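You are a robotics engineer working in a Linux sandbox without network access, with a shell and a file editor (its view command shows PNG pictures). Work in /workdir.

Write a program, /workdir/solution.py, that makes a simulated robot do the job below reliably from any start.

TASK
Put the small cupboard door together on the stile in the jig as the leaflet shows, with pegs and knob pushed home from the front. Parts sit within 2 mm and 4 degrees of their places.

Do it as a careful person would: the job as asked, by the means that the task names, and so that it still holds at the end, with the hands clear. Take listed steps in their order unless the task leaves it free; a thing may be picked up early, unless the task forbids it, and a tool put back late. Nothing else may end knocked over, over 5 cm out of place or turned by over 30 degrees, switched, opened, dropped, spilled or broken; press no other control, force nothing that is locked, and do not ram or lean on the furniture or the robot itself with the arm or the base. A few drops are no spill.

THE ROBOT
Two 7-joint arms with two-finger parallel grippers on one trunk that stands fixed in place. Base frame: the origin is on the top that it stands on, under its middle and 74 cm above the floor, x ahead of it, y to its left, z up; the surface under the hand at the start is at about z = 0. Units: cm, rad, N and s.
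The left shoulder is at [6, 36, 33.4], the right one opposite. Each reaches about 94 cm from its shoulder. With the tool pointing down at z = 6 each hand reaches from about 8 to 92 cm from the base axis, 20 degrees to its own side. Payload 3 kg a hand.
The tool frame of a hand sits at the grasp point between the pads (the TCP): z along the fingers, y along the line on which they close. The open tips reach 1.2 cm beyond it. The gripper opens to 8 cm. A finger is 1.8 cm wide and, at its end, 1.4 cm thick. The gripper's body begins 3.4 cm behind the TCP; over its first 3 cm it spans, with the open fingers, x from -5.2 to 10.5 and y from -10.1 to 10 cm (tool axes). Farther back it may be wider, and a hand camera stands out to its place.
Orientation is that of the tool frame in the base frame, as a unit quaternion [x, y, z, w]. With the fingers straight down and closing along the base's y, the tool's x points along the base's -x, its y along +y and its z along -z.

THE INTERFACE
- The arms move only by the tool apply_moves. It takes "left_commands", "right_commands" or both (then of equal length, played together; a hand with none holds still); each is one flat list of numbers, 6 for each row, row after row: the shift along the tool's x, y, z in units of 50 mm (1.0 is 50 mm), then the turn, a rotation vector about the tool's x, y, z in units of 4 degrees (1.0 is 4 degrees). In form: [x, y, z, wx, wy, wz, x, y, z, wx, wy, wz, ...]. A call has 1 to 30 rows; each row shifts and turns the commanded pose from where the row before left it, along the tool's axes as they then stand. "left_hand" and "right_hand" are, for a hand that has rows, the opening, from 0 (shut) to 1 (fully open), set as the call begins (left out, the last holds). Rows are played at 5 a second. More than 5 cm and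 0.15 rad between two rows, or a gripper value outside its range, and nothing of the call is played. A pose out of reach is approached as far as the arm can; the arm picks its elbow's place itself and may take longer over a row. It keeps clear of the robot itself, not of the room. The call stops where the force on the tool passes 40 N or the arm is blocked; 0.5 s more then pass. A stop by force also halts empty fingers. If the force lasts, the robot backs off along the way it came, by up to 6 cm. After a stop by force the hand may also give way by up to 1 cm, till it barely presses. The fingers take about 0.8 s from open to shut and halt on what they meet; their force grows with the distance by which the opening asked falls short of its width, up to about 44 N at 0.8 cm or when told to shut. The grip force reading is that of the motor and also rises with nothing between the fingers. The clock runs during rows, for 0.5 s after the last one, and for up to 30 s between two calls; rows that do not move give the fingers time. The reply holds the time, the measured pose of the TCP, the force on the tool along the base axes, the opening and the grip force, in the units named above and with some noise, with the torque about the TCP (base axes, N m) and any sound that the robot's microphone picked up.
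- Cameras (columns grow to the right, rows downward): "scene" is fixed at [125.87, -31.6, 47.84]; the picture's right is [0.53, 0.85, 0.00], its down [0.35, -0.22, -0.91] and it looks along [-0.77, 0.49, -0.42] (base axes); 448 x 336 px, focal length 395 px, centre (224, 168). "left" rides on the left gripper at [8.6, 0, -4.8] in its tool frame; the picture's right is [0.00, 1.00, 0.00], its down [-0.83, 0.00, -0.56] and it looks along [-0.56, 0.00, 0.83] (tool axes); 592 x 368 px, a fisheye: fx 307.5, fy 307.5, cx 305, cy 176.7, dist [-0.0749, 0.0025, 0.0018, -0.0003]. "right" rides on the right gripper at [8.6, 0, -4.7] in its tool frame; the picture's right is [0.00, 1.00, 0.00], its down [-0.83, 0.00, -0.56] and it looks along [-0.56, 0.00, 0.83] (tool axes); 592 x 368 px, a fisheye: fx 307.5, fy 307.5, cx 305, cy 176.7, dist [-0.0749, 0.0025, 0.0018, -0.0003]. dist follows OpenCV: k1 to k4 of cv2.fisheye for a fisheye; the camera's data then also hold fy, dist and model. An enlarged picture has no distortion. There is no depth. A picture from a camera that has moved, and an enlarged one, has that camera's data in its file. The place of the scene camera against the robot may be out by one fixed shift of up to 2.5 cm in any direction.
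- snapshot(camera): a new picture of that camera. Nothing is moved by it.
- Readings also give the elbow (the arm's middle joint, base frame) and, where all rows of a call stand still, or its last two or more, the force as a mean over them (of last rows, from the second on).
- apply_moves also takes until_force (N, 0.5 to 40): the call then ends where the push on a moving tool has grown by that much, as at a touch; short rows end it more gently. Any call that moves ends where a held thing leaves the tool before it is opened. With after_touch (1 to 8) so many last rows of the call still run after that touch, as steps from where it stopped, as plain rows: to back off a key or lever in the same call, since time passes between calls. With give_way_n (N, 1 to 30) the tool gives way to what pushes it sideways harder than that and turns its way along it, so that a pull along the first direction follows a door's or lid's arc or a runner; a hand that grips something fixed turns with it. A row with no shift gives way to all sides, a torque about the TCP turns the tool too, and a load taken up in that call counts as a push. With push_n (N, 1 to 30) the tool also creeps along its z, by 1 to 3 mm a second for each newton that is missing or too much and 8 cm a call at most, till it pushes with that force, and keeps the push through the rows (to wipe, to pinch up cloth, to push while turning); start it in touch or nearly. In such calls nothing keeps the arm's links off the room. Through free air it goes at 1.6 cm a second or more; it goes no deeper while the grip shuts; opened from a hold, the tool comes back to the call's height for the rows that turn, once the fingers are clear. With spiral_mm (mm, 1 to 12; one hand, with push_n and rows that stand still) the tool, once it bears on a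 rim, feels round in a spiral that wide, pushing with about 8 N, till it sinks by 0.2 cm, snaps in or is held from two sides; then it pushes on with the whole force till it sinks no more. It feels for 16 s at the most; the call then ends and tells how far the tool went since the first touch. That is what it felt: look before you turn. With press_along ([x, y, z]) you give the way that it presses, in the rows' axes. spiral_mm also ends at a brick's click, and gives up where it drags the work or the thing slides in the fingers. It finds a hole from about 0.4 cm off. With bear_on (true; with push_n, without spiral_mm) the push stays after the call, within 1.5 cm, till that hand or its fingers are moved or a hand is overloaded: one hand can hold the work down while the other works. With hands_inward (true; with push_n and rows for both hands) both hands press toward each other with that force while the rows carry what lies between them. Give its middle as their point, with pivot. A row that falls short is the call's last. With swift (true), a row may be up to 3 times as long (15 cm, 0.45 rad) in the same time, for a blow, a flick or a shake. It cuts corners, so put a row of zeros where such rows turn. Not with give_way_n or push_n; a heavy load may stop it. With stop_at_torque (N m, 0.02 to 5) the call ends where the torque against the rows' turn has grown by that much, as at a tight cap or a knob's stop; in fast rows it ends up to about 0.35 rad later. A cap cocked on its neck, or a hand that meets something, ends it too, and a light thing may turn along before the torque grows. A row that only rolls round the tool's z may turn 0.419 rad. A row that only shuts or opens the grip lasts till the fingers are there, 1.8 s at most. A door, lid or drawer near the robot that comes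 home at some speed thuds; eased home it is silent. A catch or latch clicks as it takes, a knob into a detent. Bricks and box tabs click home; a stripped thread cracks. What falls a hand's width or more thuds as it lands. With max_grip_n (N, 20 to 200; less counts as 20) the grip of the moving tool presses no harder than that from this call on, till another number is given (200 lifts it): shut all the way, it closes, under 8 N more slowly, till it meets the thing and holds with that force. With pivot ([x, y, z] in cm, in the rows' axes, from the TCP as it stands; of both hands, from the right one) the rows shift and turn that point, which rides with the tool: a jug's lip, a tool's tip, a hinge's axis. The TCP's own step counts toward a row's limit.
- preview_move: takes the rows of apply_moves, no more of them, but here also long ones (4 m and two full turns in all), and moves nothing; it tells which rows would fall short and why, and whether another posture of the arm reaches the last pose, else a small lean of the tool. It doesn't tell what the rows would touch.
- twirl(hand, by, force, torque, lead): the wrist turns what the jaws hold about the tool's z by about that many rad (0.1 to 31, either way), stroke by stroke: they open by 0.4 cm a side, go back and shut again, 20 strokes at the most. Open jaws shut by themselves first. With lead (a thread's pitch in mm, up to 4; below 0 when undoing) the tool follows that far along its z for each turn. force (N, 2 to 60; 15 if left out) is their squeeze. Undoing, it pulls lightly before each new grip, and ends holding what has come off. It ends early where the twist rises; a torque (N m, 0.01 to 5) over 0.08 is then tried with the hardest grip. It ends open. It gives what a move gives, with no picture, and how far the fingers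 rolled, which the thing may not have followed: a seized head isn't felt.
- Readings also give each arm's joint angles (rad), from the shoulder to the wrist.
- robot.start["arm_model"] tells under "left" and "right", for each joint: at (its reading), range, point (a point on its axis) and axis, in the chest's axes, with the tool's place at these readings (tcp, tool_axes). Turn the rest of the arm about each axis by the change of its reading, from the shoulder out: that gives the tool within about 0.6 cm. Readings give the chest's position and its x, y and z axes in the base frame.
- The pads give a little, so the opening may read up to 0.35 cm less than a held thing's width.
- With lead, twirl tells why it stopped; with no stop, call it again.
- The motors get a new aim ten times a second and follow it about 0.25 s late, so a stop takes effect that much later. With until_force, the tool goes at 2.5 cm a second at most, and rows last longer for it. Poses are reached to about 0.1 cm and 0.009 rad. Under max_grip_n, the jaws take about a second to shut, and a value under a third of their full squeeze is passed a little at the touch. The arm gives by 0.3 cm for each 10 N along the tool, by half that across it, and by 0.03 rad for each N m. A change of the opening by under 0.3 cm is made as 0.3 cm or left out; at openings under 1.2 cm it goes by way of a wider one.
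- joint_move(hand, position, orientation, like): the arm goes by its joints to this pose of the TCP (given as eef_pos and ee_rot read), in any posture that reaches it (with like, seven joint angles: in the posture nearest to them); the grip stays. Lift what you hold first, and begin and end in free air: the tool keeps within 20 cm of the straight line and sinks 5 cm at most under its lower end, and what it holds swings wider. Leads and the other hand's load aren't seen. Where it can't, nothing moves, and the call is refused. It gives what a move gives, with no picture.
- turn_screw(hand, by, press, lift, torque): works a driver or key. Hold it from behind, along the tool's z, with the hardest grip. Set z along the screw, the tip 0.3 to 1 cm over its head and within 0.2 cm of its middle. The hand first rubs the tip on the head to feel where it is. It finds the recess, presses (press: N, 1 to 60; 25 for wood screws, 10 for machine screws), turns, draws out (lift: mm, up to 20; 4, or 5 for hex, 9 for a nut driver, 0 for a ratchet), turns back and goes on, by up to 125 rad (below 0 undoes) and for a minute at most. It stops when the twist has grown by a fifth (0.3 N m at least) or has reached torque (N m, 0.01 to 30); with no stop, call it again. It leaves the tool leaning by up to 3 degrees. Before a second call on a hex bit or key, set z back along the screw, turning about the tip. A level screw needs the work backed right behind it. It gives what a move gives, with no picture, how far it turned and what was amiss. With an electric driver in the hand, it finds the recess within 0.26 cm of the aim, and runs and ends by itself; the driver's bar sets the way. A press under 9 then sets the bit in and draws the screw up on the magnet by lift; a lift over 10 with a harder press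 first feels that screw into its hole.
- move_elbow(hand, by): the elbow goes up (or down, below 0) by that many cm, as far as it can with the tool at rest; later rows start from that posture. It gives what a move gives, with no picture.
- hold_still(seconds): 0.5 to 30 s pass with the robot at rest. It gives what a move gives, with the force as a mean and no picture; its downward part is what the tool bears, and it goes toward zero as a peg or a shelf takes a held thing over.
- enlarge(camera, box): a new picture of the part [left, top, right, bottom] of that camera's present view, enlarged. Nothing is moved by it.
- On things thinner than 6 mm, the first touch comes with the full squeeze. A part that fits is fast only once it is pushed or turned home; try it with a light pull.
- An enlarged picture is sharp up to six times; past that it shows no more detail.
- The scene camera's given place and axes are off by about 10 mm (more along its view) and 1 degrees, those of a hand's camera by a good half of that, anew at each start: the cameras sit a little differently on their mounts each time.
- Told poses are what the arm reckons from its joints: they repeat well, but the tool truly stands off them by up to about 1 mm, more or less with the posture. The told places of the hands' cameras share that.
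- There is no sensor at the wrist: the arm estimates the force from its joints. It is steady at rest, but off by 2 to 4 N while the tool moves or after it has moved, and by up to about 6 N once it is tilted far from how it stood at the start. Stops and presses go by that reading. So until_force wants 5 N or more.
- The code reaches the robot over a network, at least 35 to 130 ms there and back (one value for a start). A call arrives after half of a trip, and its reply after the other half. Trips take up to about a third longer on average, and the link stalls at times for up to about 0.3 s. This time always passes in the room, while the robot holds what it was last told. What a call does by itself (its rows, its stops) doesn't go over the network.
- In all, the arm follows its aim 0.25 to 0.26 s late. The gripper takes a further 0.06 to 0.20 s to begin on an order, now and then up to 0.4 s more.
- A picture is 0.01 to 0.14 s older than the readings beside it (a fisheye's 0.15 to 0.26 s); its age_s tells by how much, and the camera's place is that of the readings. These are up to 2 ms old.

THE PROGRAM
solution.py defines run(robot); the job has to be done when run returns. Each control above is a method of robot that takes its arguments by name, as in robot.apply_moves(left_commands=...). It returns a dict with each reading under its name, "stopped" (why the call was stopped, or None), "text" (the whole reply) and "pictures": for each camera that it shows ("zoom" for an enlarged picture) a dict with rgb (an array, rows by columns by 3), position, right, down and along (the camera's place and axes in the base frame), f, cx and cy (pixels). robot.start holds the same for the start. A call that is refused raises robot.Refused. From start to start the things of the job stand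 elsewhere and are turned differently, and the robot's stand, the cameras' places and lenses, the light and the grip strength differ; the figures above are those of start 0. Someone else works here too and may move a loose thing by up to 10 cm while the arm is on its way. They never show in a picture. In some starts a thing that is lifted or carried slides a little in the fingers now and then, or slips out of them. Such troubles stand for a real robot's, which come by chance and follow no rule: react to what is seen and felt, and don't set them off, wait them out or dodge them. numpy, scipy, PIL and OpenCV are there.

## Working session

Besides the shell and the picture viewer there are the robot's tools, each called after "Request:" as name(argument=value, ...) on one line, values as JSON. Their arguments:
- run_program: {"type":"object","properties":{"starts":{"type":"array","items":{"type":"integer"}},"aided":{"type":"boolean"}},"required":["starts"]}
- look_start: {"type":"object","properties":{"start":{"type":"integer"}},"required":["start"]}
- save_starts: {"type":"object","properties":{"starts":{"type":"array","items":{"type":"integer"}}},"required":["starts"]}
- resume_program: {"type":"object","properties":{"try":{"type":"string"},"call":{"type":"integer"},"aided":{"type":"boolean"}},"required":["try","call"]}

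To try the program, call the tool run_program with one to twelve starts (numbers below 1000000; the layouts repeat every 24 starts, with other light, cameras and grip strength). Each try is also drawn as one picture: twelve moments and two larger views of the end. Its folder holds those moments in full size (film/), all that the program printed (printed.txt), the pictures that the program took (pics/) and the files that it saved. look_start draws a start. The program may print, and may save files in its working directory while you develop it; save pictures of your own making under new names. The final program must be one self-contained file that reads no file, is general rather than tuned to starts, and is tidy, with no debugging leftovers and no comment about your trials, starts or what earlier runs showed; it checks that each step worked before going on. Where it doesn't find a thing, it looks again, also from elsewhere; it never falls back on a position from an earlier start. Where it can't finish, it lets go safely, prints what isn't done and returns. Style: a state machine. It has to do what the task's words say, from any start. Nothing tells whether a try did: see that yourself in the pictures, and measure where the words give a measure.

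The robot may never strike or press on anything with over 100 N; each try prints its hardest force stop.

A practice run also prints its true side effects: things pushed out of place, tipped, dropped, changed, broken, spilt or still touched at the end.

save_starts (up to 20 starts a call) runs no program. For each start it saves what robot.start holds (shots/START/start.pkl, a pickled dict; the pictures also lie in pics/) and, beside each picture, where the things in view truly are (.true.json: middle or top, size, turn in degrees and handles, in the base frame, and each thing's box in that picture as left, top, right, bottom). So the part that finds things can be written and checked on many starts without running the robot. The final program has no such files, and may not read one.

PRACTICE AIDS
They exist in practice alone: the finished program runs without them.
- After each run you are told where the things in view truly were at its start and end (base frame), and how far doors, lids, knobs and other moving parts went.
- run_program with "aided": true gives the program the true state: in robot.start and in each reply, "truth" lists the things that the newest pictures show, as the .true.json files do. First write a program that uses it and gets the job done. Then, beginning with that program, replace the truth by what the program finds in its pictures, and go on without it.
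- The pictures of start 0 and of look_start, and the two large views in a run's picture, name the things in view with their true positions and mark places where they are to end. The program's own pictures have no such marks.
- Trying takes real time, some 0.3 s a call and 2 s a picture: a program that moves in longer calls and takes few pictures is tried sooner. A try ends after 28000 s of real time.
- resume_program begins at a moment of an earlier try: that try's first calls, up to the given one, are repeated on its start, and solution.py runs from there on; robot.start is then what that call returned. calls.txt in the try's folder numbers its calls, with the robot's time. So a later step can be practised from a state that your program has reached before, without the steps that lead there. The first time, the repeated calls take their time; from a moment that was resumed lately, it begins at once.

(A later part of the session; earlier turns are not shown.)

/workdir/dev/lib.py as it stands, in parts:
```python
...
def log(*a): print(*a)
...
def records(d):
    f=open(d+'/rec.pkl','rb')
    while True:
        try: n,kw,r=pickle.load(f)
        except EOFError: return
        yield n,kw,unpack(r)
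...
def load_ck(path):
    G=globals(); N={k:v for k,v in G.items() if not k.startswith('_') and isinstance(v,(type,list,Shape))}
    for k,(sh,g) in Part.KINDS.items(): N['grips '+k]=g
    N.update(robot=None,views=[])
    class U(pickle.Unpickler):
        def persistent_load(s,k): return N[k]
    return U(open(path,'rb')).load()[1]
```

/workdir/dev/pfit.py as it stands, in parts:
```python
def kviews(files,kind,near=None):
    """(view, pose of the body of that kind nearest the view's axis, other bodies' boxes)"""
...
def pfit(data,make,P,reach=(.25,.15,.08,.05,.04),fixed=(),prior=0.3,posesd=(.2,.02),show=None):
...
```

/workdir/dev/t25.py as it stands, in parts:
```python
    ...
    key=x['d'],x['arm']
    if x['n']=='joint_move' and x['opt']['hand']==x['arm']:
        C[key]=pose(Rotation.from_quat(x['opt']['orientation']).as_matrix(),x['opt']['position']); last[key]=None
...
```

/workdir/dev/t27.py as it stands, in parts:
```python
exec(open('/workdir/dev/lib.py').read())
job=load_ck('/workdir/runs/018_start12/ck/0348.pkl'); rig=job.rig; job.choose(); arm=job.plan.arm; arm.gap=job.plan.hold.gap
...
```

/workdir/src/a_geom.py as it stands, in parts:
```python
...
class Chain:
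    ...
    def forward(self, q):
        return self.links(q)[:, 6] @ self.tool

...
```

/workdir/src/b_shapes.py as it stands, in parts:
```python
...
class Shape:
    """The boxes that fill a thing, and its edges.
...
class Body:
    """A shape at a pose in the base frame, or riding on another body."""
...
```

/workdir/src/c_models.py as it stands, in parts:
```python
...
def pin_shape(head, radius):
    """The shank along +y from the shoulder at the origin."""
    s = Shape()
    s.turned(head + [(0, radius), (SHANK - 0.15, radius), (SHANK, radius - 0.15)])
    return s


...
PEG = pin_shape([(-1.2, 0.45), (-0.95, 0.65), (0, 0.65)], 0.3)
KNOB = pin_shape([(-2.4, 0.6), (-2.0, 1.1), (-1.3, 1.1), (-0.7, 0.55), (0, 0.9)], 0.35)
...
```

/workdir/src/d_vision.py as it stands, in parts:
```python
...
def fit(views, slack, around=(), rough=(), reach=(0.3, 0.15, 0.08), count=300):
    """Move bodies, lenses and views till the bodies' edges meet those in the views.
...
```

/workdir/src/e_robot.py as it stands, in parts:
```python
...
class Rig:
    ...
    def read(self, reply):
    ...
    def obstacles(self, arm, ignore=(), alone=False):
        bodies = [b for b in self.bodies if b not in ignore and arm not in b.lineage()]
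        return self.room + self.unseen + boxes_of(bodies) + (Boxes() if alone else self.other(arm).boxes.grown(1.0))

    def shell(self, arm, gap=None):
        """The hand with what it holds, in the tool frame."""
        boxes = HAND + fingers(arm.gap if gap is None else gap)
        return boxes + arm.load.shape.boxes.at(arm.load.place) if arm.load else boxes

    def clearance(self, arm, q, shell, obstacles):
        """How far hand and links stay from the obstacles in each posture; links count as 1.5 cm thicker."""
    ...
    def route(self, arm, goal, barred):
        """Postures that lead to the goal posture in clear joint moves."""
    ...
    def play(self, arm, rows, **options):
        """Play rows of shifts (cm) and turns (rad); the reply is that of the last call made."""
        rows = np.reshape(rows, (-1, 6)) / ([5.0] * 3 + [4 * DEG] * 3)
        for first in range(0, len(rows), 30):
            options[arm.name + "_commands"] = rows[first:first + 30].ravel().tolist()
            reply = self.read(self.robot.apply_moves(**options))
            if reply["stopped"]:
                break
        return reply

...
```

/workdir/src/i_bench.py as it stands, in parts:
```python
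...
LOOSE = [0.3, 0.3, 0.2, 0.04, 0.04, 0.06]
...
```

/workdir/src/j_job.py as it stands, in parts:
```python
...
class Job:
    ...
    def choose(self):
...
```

View /workdir/runs/018_start23/film.png

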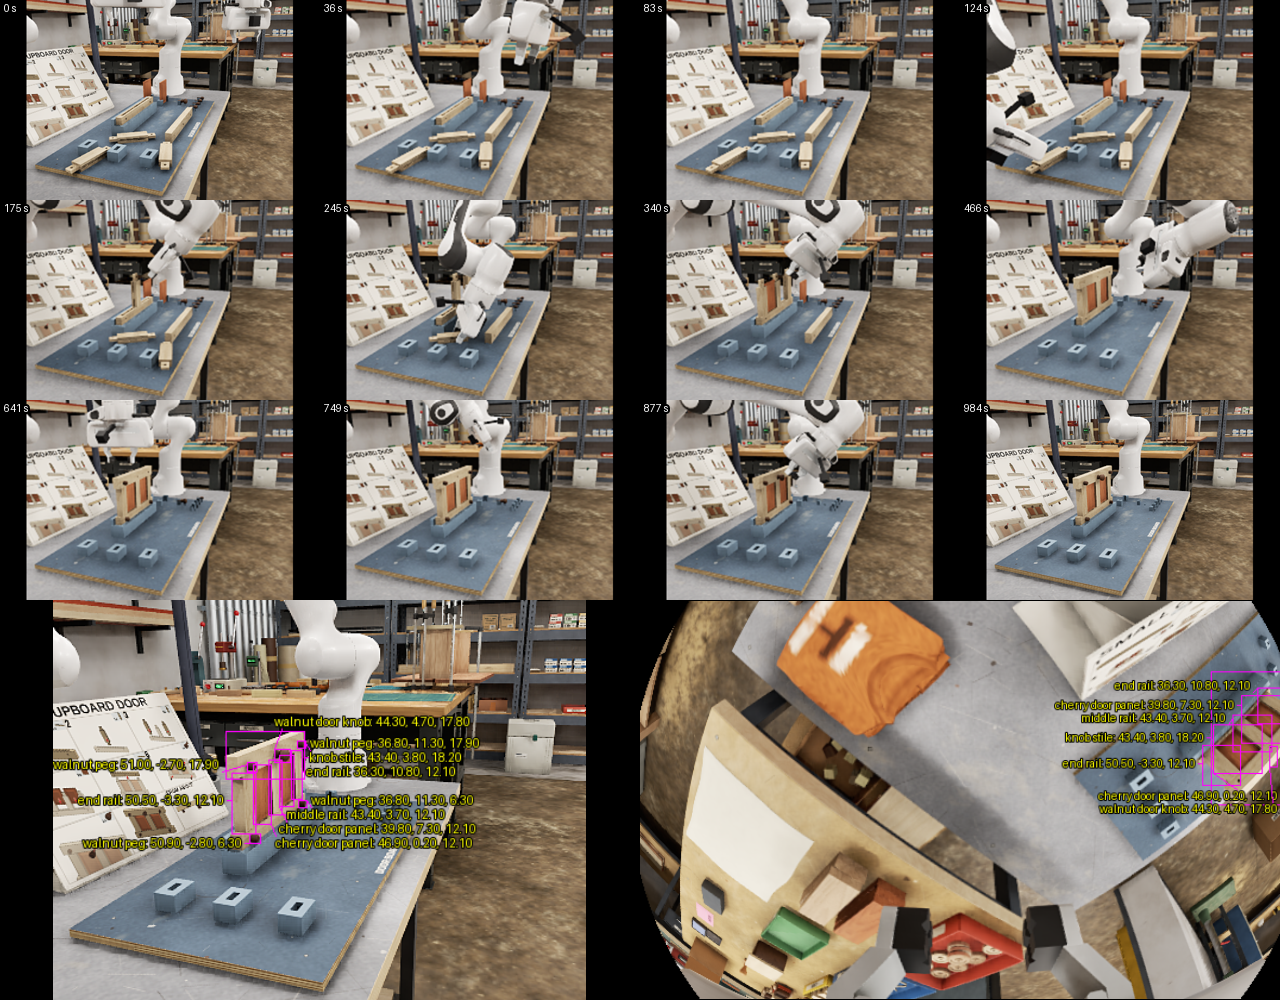

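```bash
cd /workdir; cut -c1-190 runs/018_start23/log.txt | sed -n 1,200p | awk 'NR>20' | head -150
```

```text
[55 t106] ===== middle rail right 1.7 True x [ 0.    -0.709 -0.706] z [ 0.     0.706 -0.709] at [-0.015  4.308 14.127]
[61 t125] align 0.9 0.92 [-0.032 -0.102 -0.018]
[61 t125] seek rail 0.96 [ 0.014 -0.001  0.039  0.001 -0.005  0.002]
[66 t133] shut 3.16 3.2 [1.7 0.  1.2]
[73 t144] align 0.95 0.97 [-0.    -0.148 -0.028]
[73 t144] seek rail 0.93 [-0.036 -0.01  -0.002 -0.007  0.005 -0.012]
[73 t144] measure rail 0.93 door 0.96 hand [-0.053 -0.008  0.032 -0.008  0.007 -0.013] 
[76 t146] measure rail 0.95 door 0.95 hand [-0.073 -0.014  0.02  -0.009  0.005 -0.013] [-0.05   0.013 -0.001]
[81 t151] pushed 10 left 2.401 [0.909 0.778 1.905] [ 0.075  0.05  -0.076 -0.002 -0.001 -0.001]
[81 t151] !!! trouble in INSERT the rail does not go in
[81 t151] --- RECOVER
[89 t158] align 0.96 0.98 [-0.007 -0.128 -0.071]
[89 t158] seek rail 0.95 [ 0.049  0.001  0.021 -0.006  0.002 -0.011]
[89 t158] measure rail 0.95 door 0.97 hand [-0.03   0.005  0.054 -0.008  0.008 -0.013] 
[95 t162] measure rail 0.96 door 0.96 hand [-0.011 -0.004  0.028 -0.007  0.005 -0.013] [-0.012 -0.015  0.018]
[100 t171] pushed 10 left -0.018 [ 1.626  0.779 -0.501] [-0.003 -0.005  0.003  0.    -0.008 -0.003]
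[106 t177] align 0.92 0.94 [-0.108 -0.226  0.02 ]
[106 t177] out middle rail -0.016 0.81 0.8 0.67 0.65 0.64 0.55 0.52 0.46
[106 t177] ===== end rail left 3.3 True x [ 0.    -0.261 -0.965] z [ 0.     0.965 -0.261] at [ 9.985  4.309 14.13 ]
[113 t195] align 0.5 0.5 0.54 0.22 0.78 0.25 0.17 0.69 0.54 0.83 [-0.049  0.186 -0.035]
[113 t195] seek rail 0.87 [ 0.017  0.011  0.041 -0.001  0.008 -0.002]
[117 t202] shut 3.14 3.2 [-0.8  0.   1.5]
[126 t211] align 0.97 0.92 [ 0.05   0.103 -0.102]
[126 t211] seek rail 0.94 [-0.104 -0.044  0.183  0.004  0.016 -0.006]
[126 t211] measure rail 0.95 door 0.92 hand [-0.097 -0.042  0.201  0.007  0.014 -0.005] 
[132 t216] measure rail 0.92 door 0.92 hand [-0.076 -0.044  0.2    0.007  0.013 -0.005] [-0.006 -0.01   0.012]
[137 t223] pushed 10 left 0.003 [ 0.492  1.485 -0.209] [ 0.007  0.02  -0.027  0.     0.002  0.004]
[143 t229] align 0.85 0.49 0.53 0.64 0.59 0.65 0.42 0.34 0.34 0.89 [ 0.025 -0.033 -0.019]
[143 t229] out end rail -0.004 0.9 0.82 0.69 0.64 0.57 0.54 0.5 0.44
[143 t229] ===== end rail left 2.8 True x [ 0.    -0.502 -0.865] z [ 0.     0.865 -0.502] at [-10.015   4.308  14.124]
[148 t239] align 0.3 0.8 0.34 0.18 0.42 0.46 0.24 0.68 0.09 0.9 [0.057 0.178 0.165]
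[148 t239] seek rail 0.87 [ 0.02  -0.051  0.017 -0.    -0.006 -0.001]
[155 t249] shut 3.14 3.2 [-1.5  1.  -0.5]
[165 t262] align 0.96 0.93 [ 0.06   0.038 -0.043]
[165 t262] seek rail 0.71 0.87 [-0.227 -0.015  0.105 -0.004  0.002 -0.006]
[165 t262] measure rail 0.89 door 0.93 hand [-0.249 -0.021  0.18  -0.003  0.006 -0.004] 
[168 t264] seek rail 0.9 [ 0.053 -0.088  0.071  0.002 -0.002  0.   ]
[168 t264] measure rail 0.91 door 0.88 hand [-0.187 -0.089  0.196  0.002  0.005  0.   ] [ 0.017 -0.029 -0.022]
[173 t272] pushed 10 left 0.032 [ 0.637 -0.491 -0.902] [ 0.014 -0.023 -0.025  0.002  0.001 -0.   ]
[179 t278] align 0.92 0.91 [ 0.024  0.053 -0.053]
[179 t278] out end rail 0.007 0.88 0.83 0.64 0.57 0.56 0.49 0.49 0.44
[179 t278] ===== panel right 0.4 True x [-1. -0. -0.] z [ 0.    -0.002 -1.   ] at [-5.015  5.01  15.124]
[187 t292] align 0.99 0.88 [-0.022 -0.046 -0.031]
[187 t292] seek panel 0.82 0.77 0.83 [-0.095  0.034 -0.052 -0.012 -0.01   0.001]
[194 t301] shut 1.24 1.3 [-0.6 -0.1 -0.7]
[202 t311] align 0.8 0.81 0.8 0.82 0.25 0.69 0.68 0.16 0.05 0.85 [-0.014 -0.05   0.001]
[202 t311] seek panel 0.92 [ 0.144 -0.054 -0.083  0.011 -0.009  0.01 ]
[202 t311] measure panel 0.92 door 0.86 hand [ 0.199 -0.065 -0.142  0.011 -0.014  0.011] 
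[206 t315] measure panel 0.84 door 0.89 hand [ 0.16  -0.065 -0.13   0.012 -0.012  0.012] [-0.025 -0.052 -0.018]
[211 t321] pushed 10 left 9.888 [ 0.567 -0.14  -0.399] [ 0.004  0.032  0.    -0.     0.001 -0.001]
[217 t333] pushed 10 left -0.031 [-0.075 -0.216  1.199] [-0.159  0.004 -0.002 -0.005 -0.002  0.   ]
[223 t341] align 0.81 0.81 0.42 0.5 0.6 0.79 0.49 0.39 0.37 0.86 [-0.007 -0.119 -0.045]
[223 t341] out panel -0.017 0.86 0.59 0.8 0.54 0.37 0.27 0.19 0.18
[223 t341] ===== panel right 0.3 True x [-1. -0. -0.] z [ 0.    -0.002 -1.   ] at [ 4.985  5.011 15.127]
[228 t349] align 0.85 0.84 0.46 0.86 0.5 0.85 0.47 0.72 0.31 0.87 [-0.046 -0.058 -0.009]
[228 t349] seek panel 0.82 [-0.21   0.153 -0.048 -0.     0.014 -0.002]
[235 t358] shut 1.24 1.3 [-0.3 -0.3 -0.3]
[245 t369] align 0.77 0.78 0.76 0.24 0.76 0.16 0.18 0.7 0.51 0.83 [-0.027  0.008  0.01 ]
[245 t369] seek panel 0.81 0.82 [ 0.059 -0.038 -0.016 -0.004  0.004  0.004]
[245 t369] measure panel 0.83 door 0.84 hand [ 0.067 -0.042 -0.023 -0.004  0.003  0.005] 
[249 t373] measure panel 0.87 door 0.85 hand [ 0.085 -0.046 -0.035 -0.001  0.001  0.007] [ 0.1   -0.176  0.018]
[254 t380] pushed 10 left 10.004 [0.069 0.212 0.3  ] [ 0.056 -0.039 -0.     0.003 -0.001  0.002]
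[259 t385] pushed 10 left 9.414 [-0.775 -1.062 -0.303] [-0.017 -0.107  0.     0.007 -0.002 -0.007]
[259 t385] !!! trouble in INSERT the panel does not go in
[259 t385] --- RECOVER
[265 t391] align 0.81 0.8 0.73 0.7 0.21 0.59 0.17 0.37 0.23 0.84 [-0.017 -0.057  0.012]
[265 t391] seek panel 0.88 [ 0.071 -0.095 -0.062 -0.002  0.006  0.008]
[265 t391] measure panel 0.89 door 0.84 hand [ 0.151 -0.098 -0.091 -0.002  0.007  0.009] 
[269 t395] measure panel 0.88 door 0.88 hand [ 0.157 -0.078 -0.111 -0.002  0.005  0.011] [ 0.013  0.012 -0.001]
[274 t401] pushed 10 left 9.972 [ 0.286 -0.563 -0.9  ] [-0.025 -0.033  0.     0.002 -0.001 -0.002]
[280 t413] pushed 10 left -0.038 [-0.78   1.059  0.3  ] [-0.049 -0.045  0.     0.005 -0.004  0.002]
[286 t421] align 0.87 0.88 [-0.007 -0.135 -0.041]
[286 t421] out panel -0.003 0.76 0.58 0.68 0.51 0.3 0.11 0.22 0.17
[286 t421] ===== knob stile left 0.4 True x [1. 0. 0.] z [ 0.    -0.002 -1.   ] at [-0.016  5.018 18.626]
[294 t433] align 0.89 0.89 [ 0.039  0.173 -0.003]
[294 t433] seek stile 0.98 [ 0.057  0.026  0.028  0.008 -0.008 -0.   ]
[298 t440] shut 1.98 2.0 [-1.7  1.6  0.4]
[306 t448] align 0.69 0.69 0.65 0.69 0.3 0.72 0.65 0.23 0.29 0.82 [0.076 0.072 0.042]
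[306 t448] seek stile 0.93 [ 0.063 -0.025  0.028  0.005 -0.007 -0.003]
[306 t448] measure stile 0.92 door 0.82 hand [ 0.062 -0.027  0.017  0.007 -0.008 -0.002] 
[309 t452] measure stile 0.89 door 0.9 hand [-0.006 -0.026  0.031  0.007 -0.006 -0.003] [ 0.025  0.027 -0.009]
[314 t459] pushed 10 left 0.029 [ 2.191 -0.217  1.201] [-0.056  0.027 -0.    -0.004  0.006  0.002]
[320 t467] align 0.75 0.75 0.43 0.76 0.42 0.4 0.5 0.46 0.39 0.83 [ 0.046 -0.025 -0.024]
[320 t467] out knob stile 0.038 0.78 0.82 0.15 0.21 0.17 0.18 0.13 0.23
[320 t467] ===== peg left 0.9 True x [ 0.    -0.767 -0.641] z [ 0.     0.641 -0.767] at [-10.012   2.232   6.519]
[325 t475] align 0.84 0.6 0.56 0.4 0.36 0.33 0.26 0.27 0.24 0.82 [-0.005 -0.05   0.007]
[325 t475] seek peg 0.77 0.76 0.76 0.75 [-0.053  0.061 -0.117  0.033  0.031  0.031]
[332 t485] shut 1.16 1.3 [ 0.6  0.1 -1.8]
[341 t495] align 0.95 0.95 [ 0.039  0.026 -0.01 ]
[341 t495] seek peg 0.82 [-0.119 -0.059 -0.016 -0.01   0.01  -0.013]
[341 t495] measure peg 0.8 door 0.95 hand [-0.171 -0.066  0.006 -0.015  0.019 -0.02 ] 
[345 t498] measure peg 0.73 door 0.91 hand [-0.154 -0.063  0.021 -0.015  0.02  -0.02 ] [0.001 0.029 0.009]
[348 t503] pushed 10 left -0.07 [ 1.267 -8.398 -2.227] [ 0.009  0.043  0.009 -0.004  0.008 -0.005]
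[349 t505] pushed 20 left -0.176 [ -0.921 -17.044  -2.244] [-0.031  0.024 -0.036 -0.005  0.002 -0.006]
[356 t515] align 0.28 0.69 0.3 0.54 0.36 0.7 0.18 0.08 0.36 0.87 [0.061 0.305 0.025]
[356 t515] out peg 0.018 0.68 0.49 0.32 0.22 0.1 0.16 0.24 0.08
[356 t515] ===== peg left 1.3 True x [ 0.    -0.767 -0.641] z [ 0.     0.641 -0.767] at [9.988 2.232 6.525]
[361 t525] align 0.71 0.3 0.49 0.43 0.33 0.15 0.27 0.17 0.28 0.79 [-0.029 -0.021 -0.   ]
[361 t525] seek peg 0.75 0.77 0.75 0.76 [-0.123  0.023 -0.17   0.008  0.025  0.04 ]
[365 t532] shut 1.16 1.3 [ 0.1  0.3 -0.7]
[372 t539] align 0.96 0.8 [-0.043 -0.034 -0.044]
[372 t539] seek peg 0.81 0.79 0.82 [-0.049 -0.054  0.003 -0.011 -0.009 -0.008]
[372 t539] measure peg 0.81 door 0.8 hand [-0.075 -0.054  0.016 -0.011 -0.006 -0.009] 
[376 t543] seek peg 0.8 0.82 0.62 0.53 [-0.049 -0.081 -0.019 -0.001  0.006 -0.011]
[376 t543] measure peg 0.89 door 0.72 hand [-0.112 -0.08  -0.009 -0.001 -0.    -0.011] [0.068 0.013 0.039]
[381 t550] pushed 10 left -0.028 [ 1.042 -8.037 -3.094] [-0.018 -0.045 -0.021  0.     0.006  0.   ]
[382 t552] pushed 20 left -0.325 [  2.158 -15.631  -1.883] [-0.046 -0.02  -0.055 -0.     0.002 -0.   ]
[389 t561] align 0.26 0.47 0.22 0.06 0.26 0.36 0.13 0.11 0.19 0.8 [0.083 0.412 0.026]
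[389 t561] out peg 0.017 0.69 0.56 0.29 0.24 0.21 0.23 0.16 0.08
[389 t561] ===== peg left 0.9 True x [ 0.149 -0.82  -0.552] z [ 0.212  0.572 -0.792] at [-10.098   2.291  18.234]
[395 t571] align 0.78 0.3 0.6 0.39 0.46 0.14 0.32 0.1 0.29 0.71 [0.028 0.208 0.013]
[395 t571] seek peg 0.65 0.6 0.62 0.61 [-0.092  0.011 -0.122  0.004 -0.011  0.05 ]
[403 t581] shut 1.16 1.3 [-1.7  0.8 -1. ]
[409 t588] align 0.78 0.51 0.78 0.58 0.27 0.34 0.59 0.51 0.41 0.88 [0.059 0.263 0.009]
[409 t588] seek peg 0.93 [-0.083 -0.074 -0.048  0.006 -0.019  0.007]
[409 t588] measure peg 0.93 door 0.88 hand [-0.086 -0.071 -0.046  0.01  -0.02   0.013] 
[415 t594] measure peg 0.92 door 0.85 hand [-0.026 -0.071 -0.052  0.01  -0.023  0.013] [ 0.011 -0.032 -0.008]
[420 t600] pushed 7 left 1.057 [ 2.202 -2.748 -0.805] [-0.058 -0.008 -0.088 -0.001  0.003 -0.001]
[420 t600] !!! trouble in INSERT the peg does not go in
[420 t600] --- RECOVER
[426 t605] align 0.84 0.53 0.84 0.61 0.23 0.35 0.85 0.53 0.47 0.89 [0.051 0.199 0.039]
[426 t605] seek peg 0.94 [-0.062 -0.087  0.006  0.006  0.006  0.007]
[426 t605] measure peg 0.96 door 0.89 hand [-0.092 -0.085 -0.043  0.009 -0.019  0.011] 
[430 t609] measure peg 0.92 door 0.94 hand [-0.039 -0.062 -0.053  0.009 -0.025  0.011] [-0.     0.005 -0.028]
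[435 t616] pushed 7 left 0.854 [ 0.846 -0.839 -2.304] [-0.    -0.058 -0.002  0.001  0.002  0.002]
[437 t619] --- PRESS
[442 t624] align 0.3 0.29 0.21 0.24 0.73 0.13 0.23 0.75 0.75 0.86 [-0.053  0.305  0.108]
[442 t624] out peg 0.914 0.21 0.26 0.27 0.47 0.44 0.26 0.23 0.21
[447 t638] pinched left 3.16 3.2 [ 1.415  0.279 -0.1  ]
[453 t644] align 0.28 0.25 0.24 0.19 0.72 0.16 0.13 0.71 0.72 0.81 [-0.054  0.281  0.041]
[453 t644] out peg 0.012 0.65 0.42 0.36 0.18 0.23 0.17 0.21 0.16
[453 t644] ===== peg left 0.9 True x [ 0.322 -0.767 -0.555] z [ 0.383  0.641 -0.665] at [ 9.889  2.256 18.1  ]
[458 t652] align 0.75 0.47 0.67 0.47 0.42 0.38 0.3 0.14 0.46 0.71 [ 0.016  0.361 -0.049]
[458 t652] seek peg 0.7 0.7 0.7 0.69 [-0.136 -0.048 -0.03  -0.004  0.013  0.045]
[465 t661] shut 1.16 1.3 [ 0.6 -2.1  0.2]
[473 t670] align 0.77 0.34 0.77 0.45 0.78 0.37 0.37 0.46 0.36 0.86 [ 0.021  0.226 -0.029]
[473 t670] seek peg 0.7 0.72 0.71 0.7 [ 0.074 -0.11  -0.179  0.004  0.004 -0.011]
[473 t670] measure peg 0.78 door 0.87 hand [ 0.059 -0.113 -0.169 -0.002  0.001 -0.018] 
[477 t674] measure peg 0.76 door 0.8 hand [ 0.06  -0.104 -0.168 -0.003  0.002 -0.018] [0.018 0.058 0.005]
[482 t681] pushed 7 left 0.12 [ 3.379 -1.71  -1.422] [-0.02  -0.026 -0.023 -0.    -0.002 -0.   ]
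[484 t685] --- PRESS
[491 t695] align 0.9 0.88 [0.021 0.175 0.016]
[491 t695] out peg 0.248 0.46 0.7 0.42 0.23 0.13 0.23 0.19 0.16
[498 t709] pinched right 3.16 3.2 [0.564 0.28  0.703]
[504 t715] align 0.79 0.79 0.78 0.18 0.79 0.15 0.18 0.78 0.78 0.84 [-0.052  0.156  0.005]
[504 t715] out peg 0.008 0.66 0.62 0.37 0.19 0.23 0.28 0.18 0.24
[504 t715] ===== knob left 1.4 True x [ 0.    -0.82  -0.572] z [ 0.     0.572 -0.82 ] at [-0.016  1.791 18.249]
[511 t728] align 0.64 0.2 0.65 0.4 0.38 0.17 0.42 0.16 0.39 0.73 [0.021 0.223 0.019]
[511 t728] seek knob 0.61 0.61 0.61 0.62 [ 0.005  0.052 -0.056  0.056  0.036  0.084]
[511 t728] --- SEARCH
```

```bash
cd /workdir; export OMP_NUM_THREADS=1; cat dev/t27.py; cat > dev/t28.py <<'E'
exec(open('/workdir/dev/lib.py').read())
import collections,re
C=collections.Counter()
for d in ['runs/018_start23','runs/018_start3']:
  for n,kw,r in records(d):
    if isinstance(r,str): C['REF '+re.sub(r'[-\d.]+','#',r)[:300]]+=1; continue
    if n in('apply_moves','joint_move'):
        lines=[l for l in r['text'].split('\n') if not re.match(r'^(time|left_|right_|chest)',l)]
        C[n+' '+re.sub(r'-?\d[\d.]*','#',' | '.join(lines))[:520]]+=1
for k,v in C.most_common(14): print(v,k)
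E
python3 dev/t28.py; python3 dev/t27.py 2>&1 | tail -20
```

```text
exec(open('/workdir/dev/lib.py').read())
job=load_ck('/workdir/runs/018_start12/ck/0348.pkl'); rig=job.rig; job.choose(); arm=job.plan.arm; arm.gap=job.plan.hold.gap
sh,ob=rig.shell(arm),rig.obstacles(arm); q=job.plan.q_pick
print(arm.q,q,rig.clearance(arm,np.array([arm.q,q]),sh,ob)); print(arm.pose,arm.chain.forward(q)[0],rig.right.middle)
s=np.linspace(0,1,12)[:,None]; Q=arm.q+s*(q-arm.q); print(rig.clearance(arm,Q,sh,ob)); print(arm.chain.forward(Q)[:,:3,3].T)
for k in range(6):
    try: print(len(rig.route(arm,q,[])))
    except Trouble as e: print(e)
347 apply_moves left joints allow a turn about the tool's z of: [#, #]
253 apply_moves right joints allow a turn about the tool's z of: [#, #]
193 joint_move 
18 apply_moves left joints allow a turn about the tool's z of: [#, #] | stopped in row # (left hand): the force on the tool changed by as much as was asked; the commanded pose now lies on the row's line, as far along as the tool got
14 apply_moves right joints allow a turn about the tool's z of: [#, #] | stopped in row # (right hand): the force on the tool changed by as much as was asked; the commanded pose now lies on the row's line, as far along as the tool got
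2 apply_moves left joints allow a turn about the tool's z of: [#, #] | the left tool went since the first touch: [#, #, #]
1 apply_moves left joints allow a turn about the tool's z of: [#, #] | the left tool went since the first touch: [#, #, #] | stopped in row # (left hand): it sank and bears again, or is held from two sides; the commanded pose is now the measured one
1 apply_moves left joints allow a turn about the tool's z of: [#, #] | heard: thud
[ 0.684  1.056 -0.115  0.846  0.204  1.878 -0.08 ] [-0.192  0.245 -0.056  2.488  0.399  1.07  -2.92 ] [2.275 5.   ]
[[-0.607  0.581 -0.542 57.44 ]
 [ 0.541  0.802  0.254 -4.64 ]
 [ 0.582 -0.139 -0.801 15.45 ]
 [ 0.     0.     0.     1.   ]] [[ 0.542  0.707 -0.454 39.941]
 [ 0.541 -0.707 -0.455 39.275]
 [-0.643  0.001 -0.766  8.723]
 [ 0.     0.     0.     1.   ]] [ 38.99 -48.61  46.  ]
[2.275 2.118 5.    5.    5.    5.    5.    5.    5.    5.    5.    5.   ]
[[57.415 59.426 60.667 61.125 60.802 59.718 57.905 55.41  52.293 48.623 44.477 39.941]
 [-4.69  -0.027  4.823  9.745 14.623 19.349 23.819 27.935 31.61  34.768 37.342 39.275]
 [15.471 14.902 14.317 13.719 13.108 12.488 11.861 11.23  10.597  9.965  9.339  8.723]]
no clear way for the left arm
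no clear way for the left arm
no clear way for the left arm
no clear way for the left arm
2
no clear way for the left arm
```

```bash
cd /workdir; export OMP_NUM_THREADS=1; cat > dev/t27.py <<'E'
exec(open('/workdir/dev/lib.py').read())
job=load_ck('/workdir/runs/018_start12/ck/0348.pkl'); rig=job.rig; job.choose(); arm=job.plan.arm; arm.gap=job.plan.hold.gap
sh,ob=rig.shell(arm),rig.obstacles(arm); q=job.plan.q_pick
s=np.linspace(0,1,200)[:,None]; Q=arm.q+s*(q-arm.q); c=rig.clearance(arm,Q,sh,ob); print(c[:30],c[-20:],c.min())
old=rig.leg_is_clear
def lic(arm,a,b,sh,ob,m):
    r=old(arm,a,b,sh,ob,m); s=np.linspace(0,1,100)[:,None]; c=rig.clearance(arm,a+s*(b-a),sh,ob); print(r,m,c.min().round(2),c.argmin(),arm.chain.forward(np.array([a,b]))[:,:3,3].ravel().round(0)); return r
rig.leg_is_clear=lic
try: print(len(rig.route(arm,q,[])))
except Trouble as e: print(e)
E
python3 dev/t27.py 2>&1 | head -30
```

```text
[2.275 2.21  2.138 2.058 1.97  1.875 1.782 1.687 1.809 2.072 2.194 2.423 2.453 2.313 2.167 2.1   2.105 2.111 2.117 2.125 2.133 2.142 2.151 2.162
 2.173 2.185 2.198 2.211 2.225 2.24 ] [5. 5. 5. 5. 5. 5. 5. 5. 5. 5. 5. 5. 5. 5. 5. 5. 5. 5. 5. 5.] 1.6873764162050326
False [2. 2.] 1.78 3 [57. -5. 15. 40. 39.  9.]
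False [2. 2.] 1.78 3 [57. -5. 15. 40. 39.  9.]
False [2. 2.] 1.15 11 [57. -5. 15. 56. 13. 23.]
False [2. 2.] 1.79 18 [57. -5. 15. 64.  6. 21.]
False [2. 2.] 1.02 12 [57. -5. 15. 54. 11. 23.]
False [2. 2.] 0.99 11 [57. -5. 15. 52. 12. 23.]
False [2. 2.] 0.92 20 [57. -5. 15. 52.  1. 35.]
False [2. 2.] 1.08 8 [57. -5. 15. 49. 17. 20.]
False [2. 2.] 1.6 41 [57. -5. 15. 59. -1. 26.]
False [2. 2.] 1.37 4 [57. -5. 15. 45. 33. 22.]
False [2. 2.] 1.43 13 [57. -5. 15. 60. 11. 36.]
False [2. 2.] 1.58 3 [57. -5. 15. 40. 39. 15.]
False [2. 2.] 1.01 9 [57. -5. 15. 49. 15. 25.]
False [2. 2.] 1.09 8 [57. -5. 15. 49. 17. 32.]
False [2. 2.] 1.36 9 [57. -5. 15. 57. 19. 41.]
False [2. 2.] 1.92 90 [57. -5. 15. 57. -5. 21.]
False [2. 2.] 0.99 14 [57. -5. 15. 51.  9. 43.]
False [2. 2.] 1.32 4 [57. -5. 15. 41. 34. 28.]
False [2. 2.] 1.05 7 [57. -5. 15. 44. 22. 33.]
False [2. 2.] 1.53 11 [57. -5. 15. 59. 14. 47.]
False [2. 2.] 0.57 15 [57. -5. 15. 46.  9. 39.]
False [2. 2.] -0.07 33 [57. -5. 15. 50. -1. 28.]
False [2. 2.] 1.45 3 [57. -5. 15. 40. 39. 25.]
False [2. 2.] 0.65 14 [57. -5. 15. 47. 12. 29.]
False [2. 2.] 1.52 3 [57. -5. 15. 46. 45. 38.]
False [2. 2.] 1.38 4 [57. -5. 15. 44. 37. 42.]
False [2. 2.] 1.93 34 [57. -5. 15. 56. -4. 31.]
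False [2. 2.] 1.49 3 [57. -5. 15. 40. 38. 41.]
```

```bash
cd /workdir; export OMP_NUM_THREADS=1; cp -r src src_018; cat dev/ed.py; cat > dev/t29.py <<'E'
exec(open('/workdir/dev/lib.py').read())
exec(open('/workdir/dev/pfit.py').read())
import re
NEW=pin_shape([(-2.4,0.58),(-2.0,1.1),(-1.3,1.1),(-0.7,0.55),(-0.15,0.8),(0,0.8)],0.35)
def sm(s):
    t=Shape(); t.boxes=s.boxes; t.edges=s.edges; t.smooth=np.ones(len(s.smooth),bool); return t
for kind,shapes in (('knob',[KNOB,NEW,sm(NEW)]),('peg',[PEG,sm(PEG)])):
    R=[]
    for d in glob.glob('runs/018*'):
        for l in open(d+'/log.txt'):
            m=re.match(r'\[(\d+) t\d+\] (seek %s|out %s)'%(kind,kind),l)
            if m:
                for f in glob.glob(f'{d}/k/{int(m[1]):04d}_*.pkl'):
                    if 'measure' in f or (kind=='peg' and int(m[1])%3): continue
                    v,p,scr=kviews([f],[kind])[0]; row=[]
                    class O: 
                        boxes=scr
                    for s in shapes:
                        b=Body(kind,s,p); row.append(fit([v],{b:LOOSE},[O],reach=(.15,.1,.06))[b][0])
                    R.append((f[-10:-4],row))
    for tag in set(r[0] for r in R):
        A=np.array([r[1] for r in R if r[0]==tag]); print(kind,tag,len(A),'mean',A.mean(0),'min',A.min(0))
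E
python3 dev/t29.py; grep -h pinched runs/018*/log.txt
```

```text
def sub(p,*pairs):
    p='/workdir/'+p; s=open(p).read()
    for a,b in zip(pairs[::2],pairs[1::2]):
        assert s.count(a)==1,(p,a,s.count(a)); s=s.replace(a,b)
    open(p,'w').write(s)
knob _refit 6 mean [0.587 0.623 0.866] min [0.527 0.577 0.826]
knob verify 15 mean [0.475 0.46  0.504] min [0. 0. 0.]
peg _refit 7 mean [0.809 0.947] min [0.797 0.894]
peg verify 11 mean [0.711 0.96 ] min [0.671 0.925]
[429 t644] pinched right 3.14 3.2 [-0.715  2.397  2.006]
[483 t717] pinched right 3.14 3.2 [1.411 2.546 0.607]
[528 t783] pinched left 4.34 4.4 [-1.567  1.411 -2.094]
[562 t786] pinched right 3.16 3.2 [ 1.552 -0.296  1.701]
[609 t848] pinched left 3.16 3.2 [0.075 0.634 0.801]
[655 t914] pinched right 4.36 4.4 [0.285 0.705 0.502]
[447 t638] pinched left 3.16 3.2 [ 1.415  0.279 -0.1  ]
[498 t709] pinched right 3.16 3.2 [0.564 0.28  0.703]
[581 t835] pinched right 4.36 4.4 [-1.549  1.139 -1.202]
[494 t720] pinched left 3.15 3.2 [-0.351  0.206  1.801]
[545 t785] pinched right 3.15 3.2 [-2.335  0.633 -0.295]
[442 t618] pinched left 3.17 3.2 [-0.073 -1.208  1.093]
[490 t678] pinched left 3.17 3.2 [-1.13   0.138  1.901]
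```

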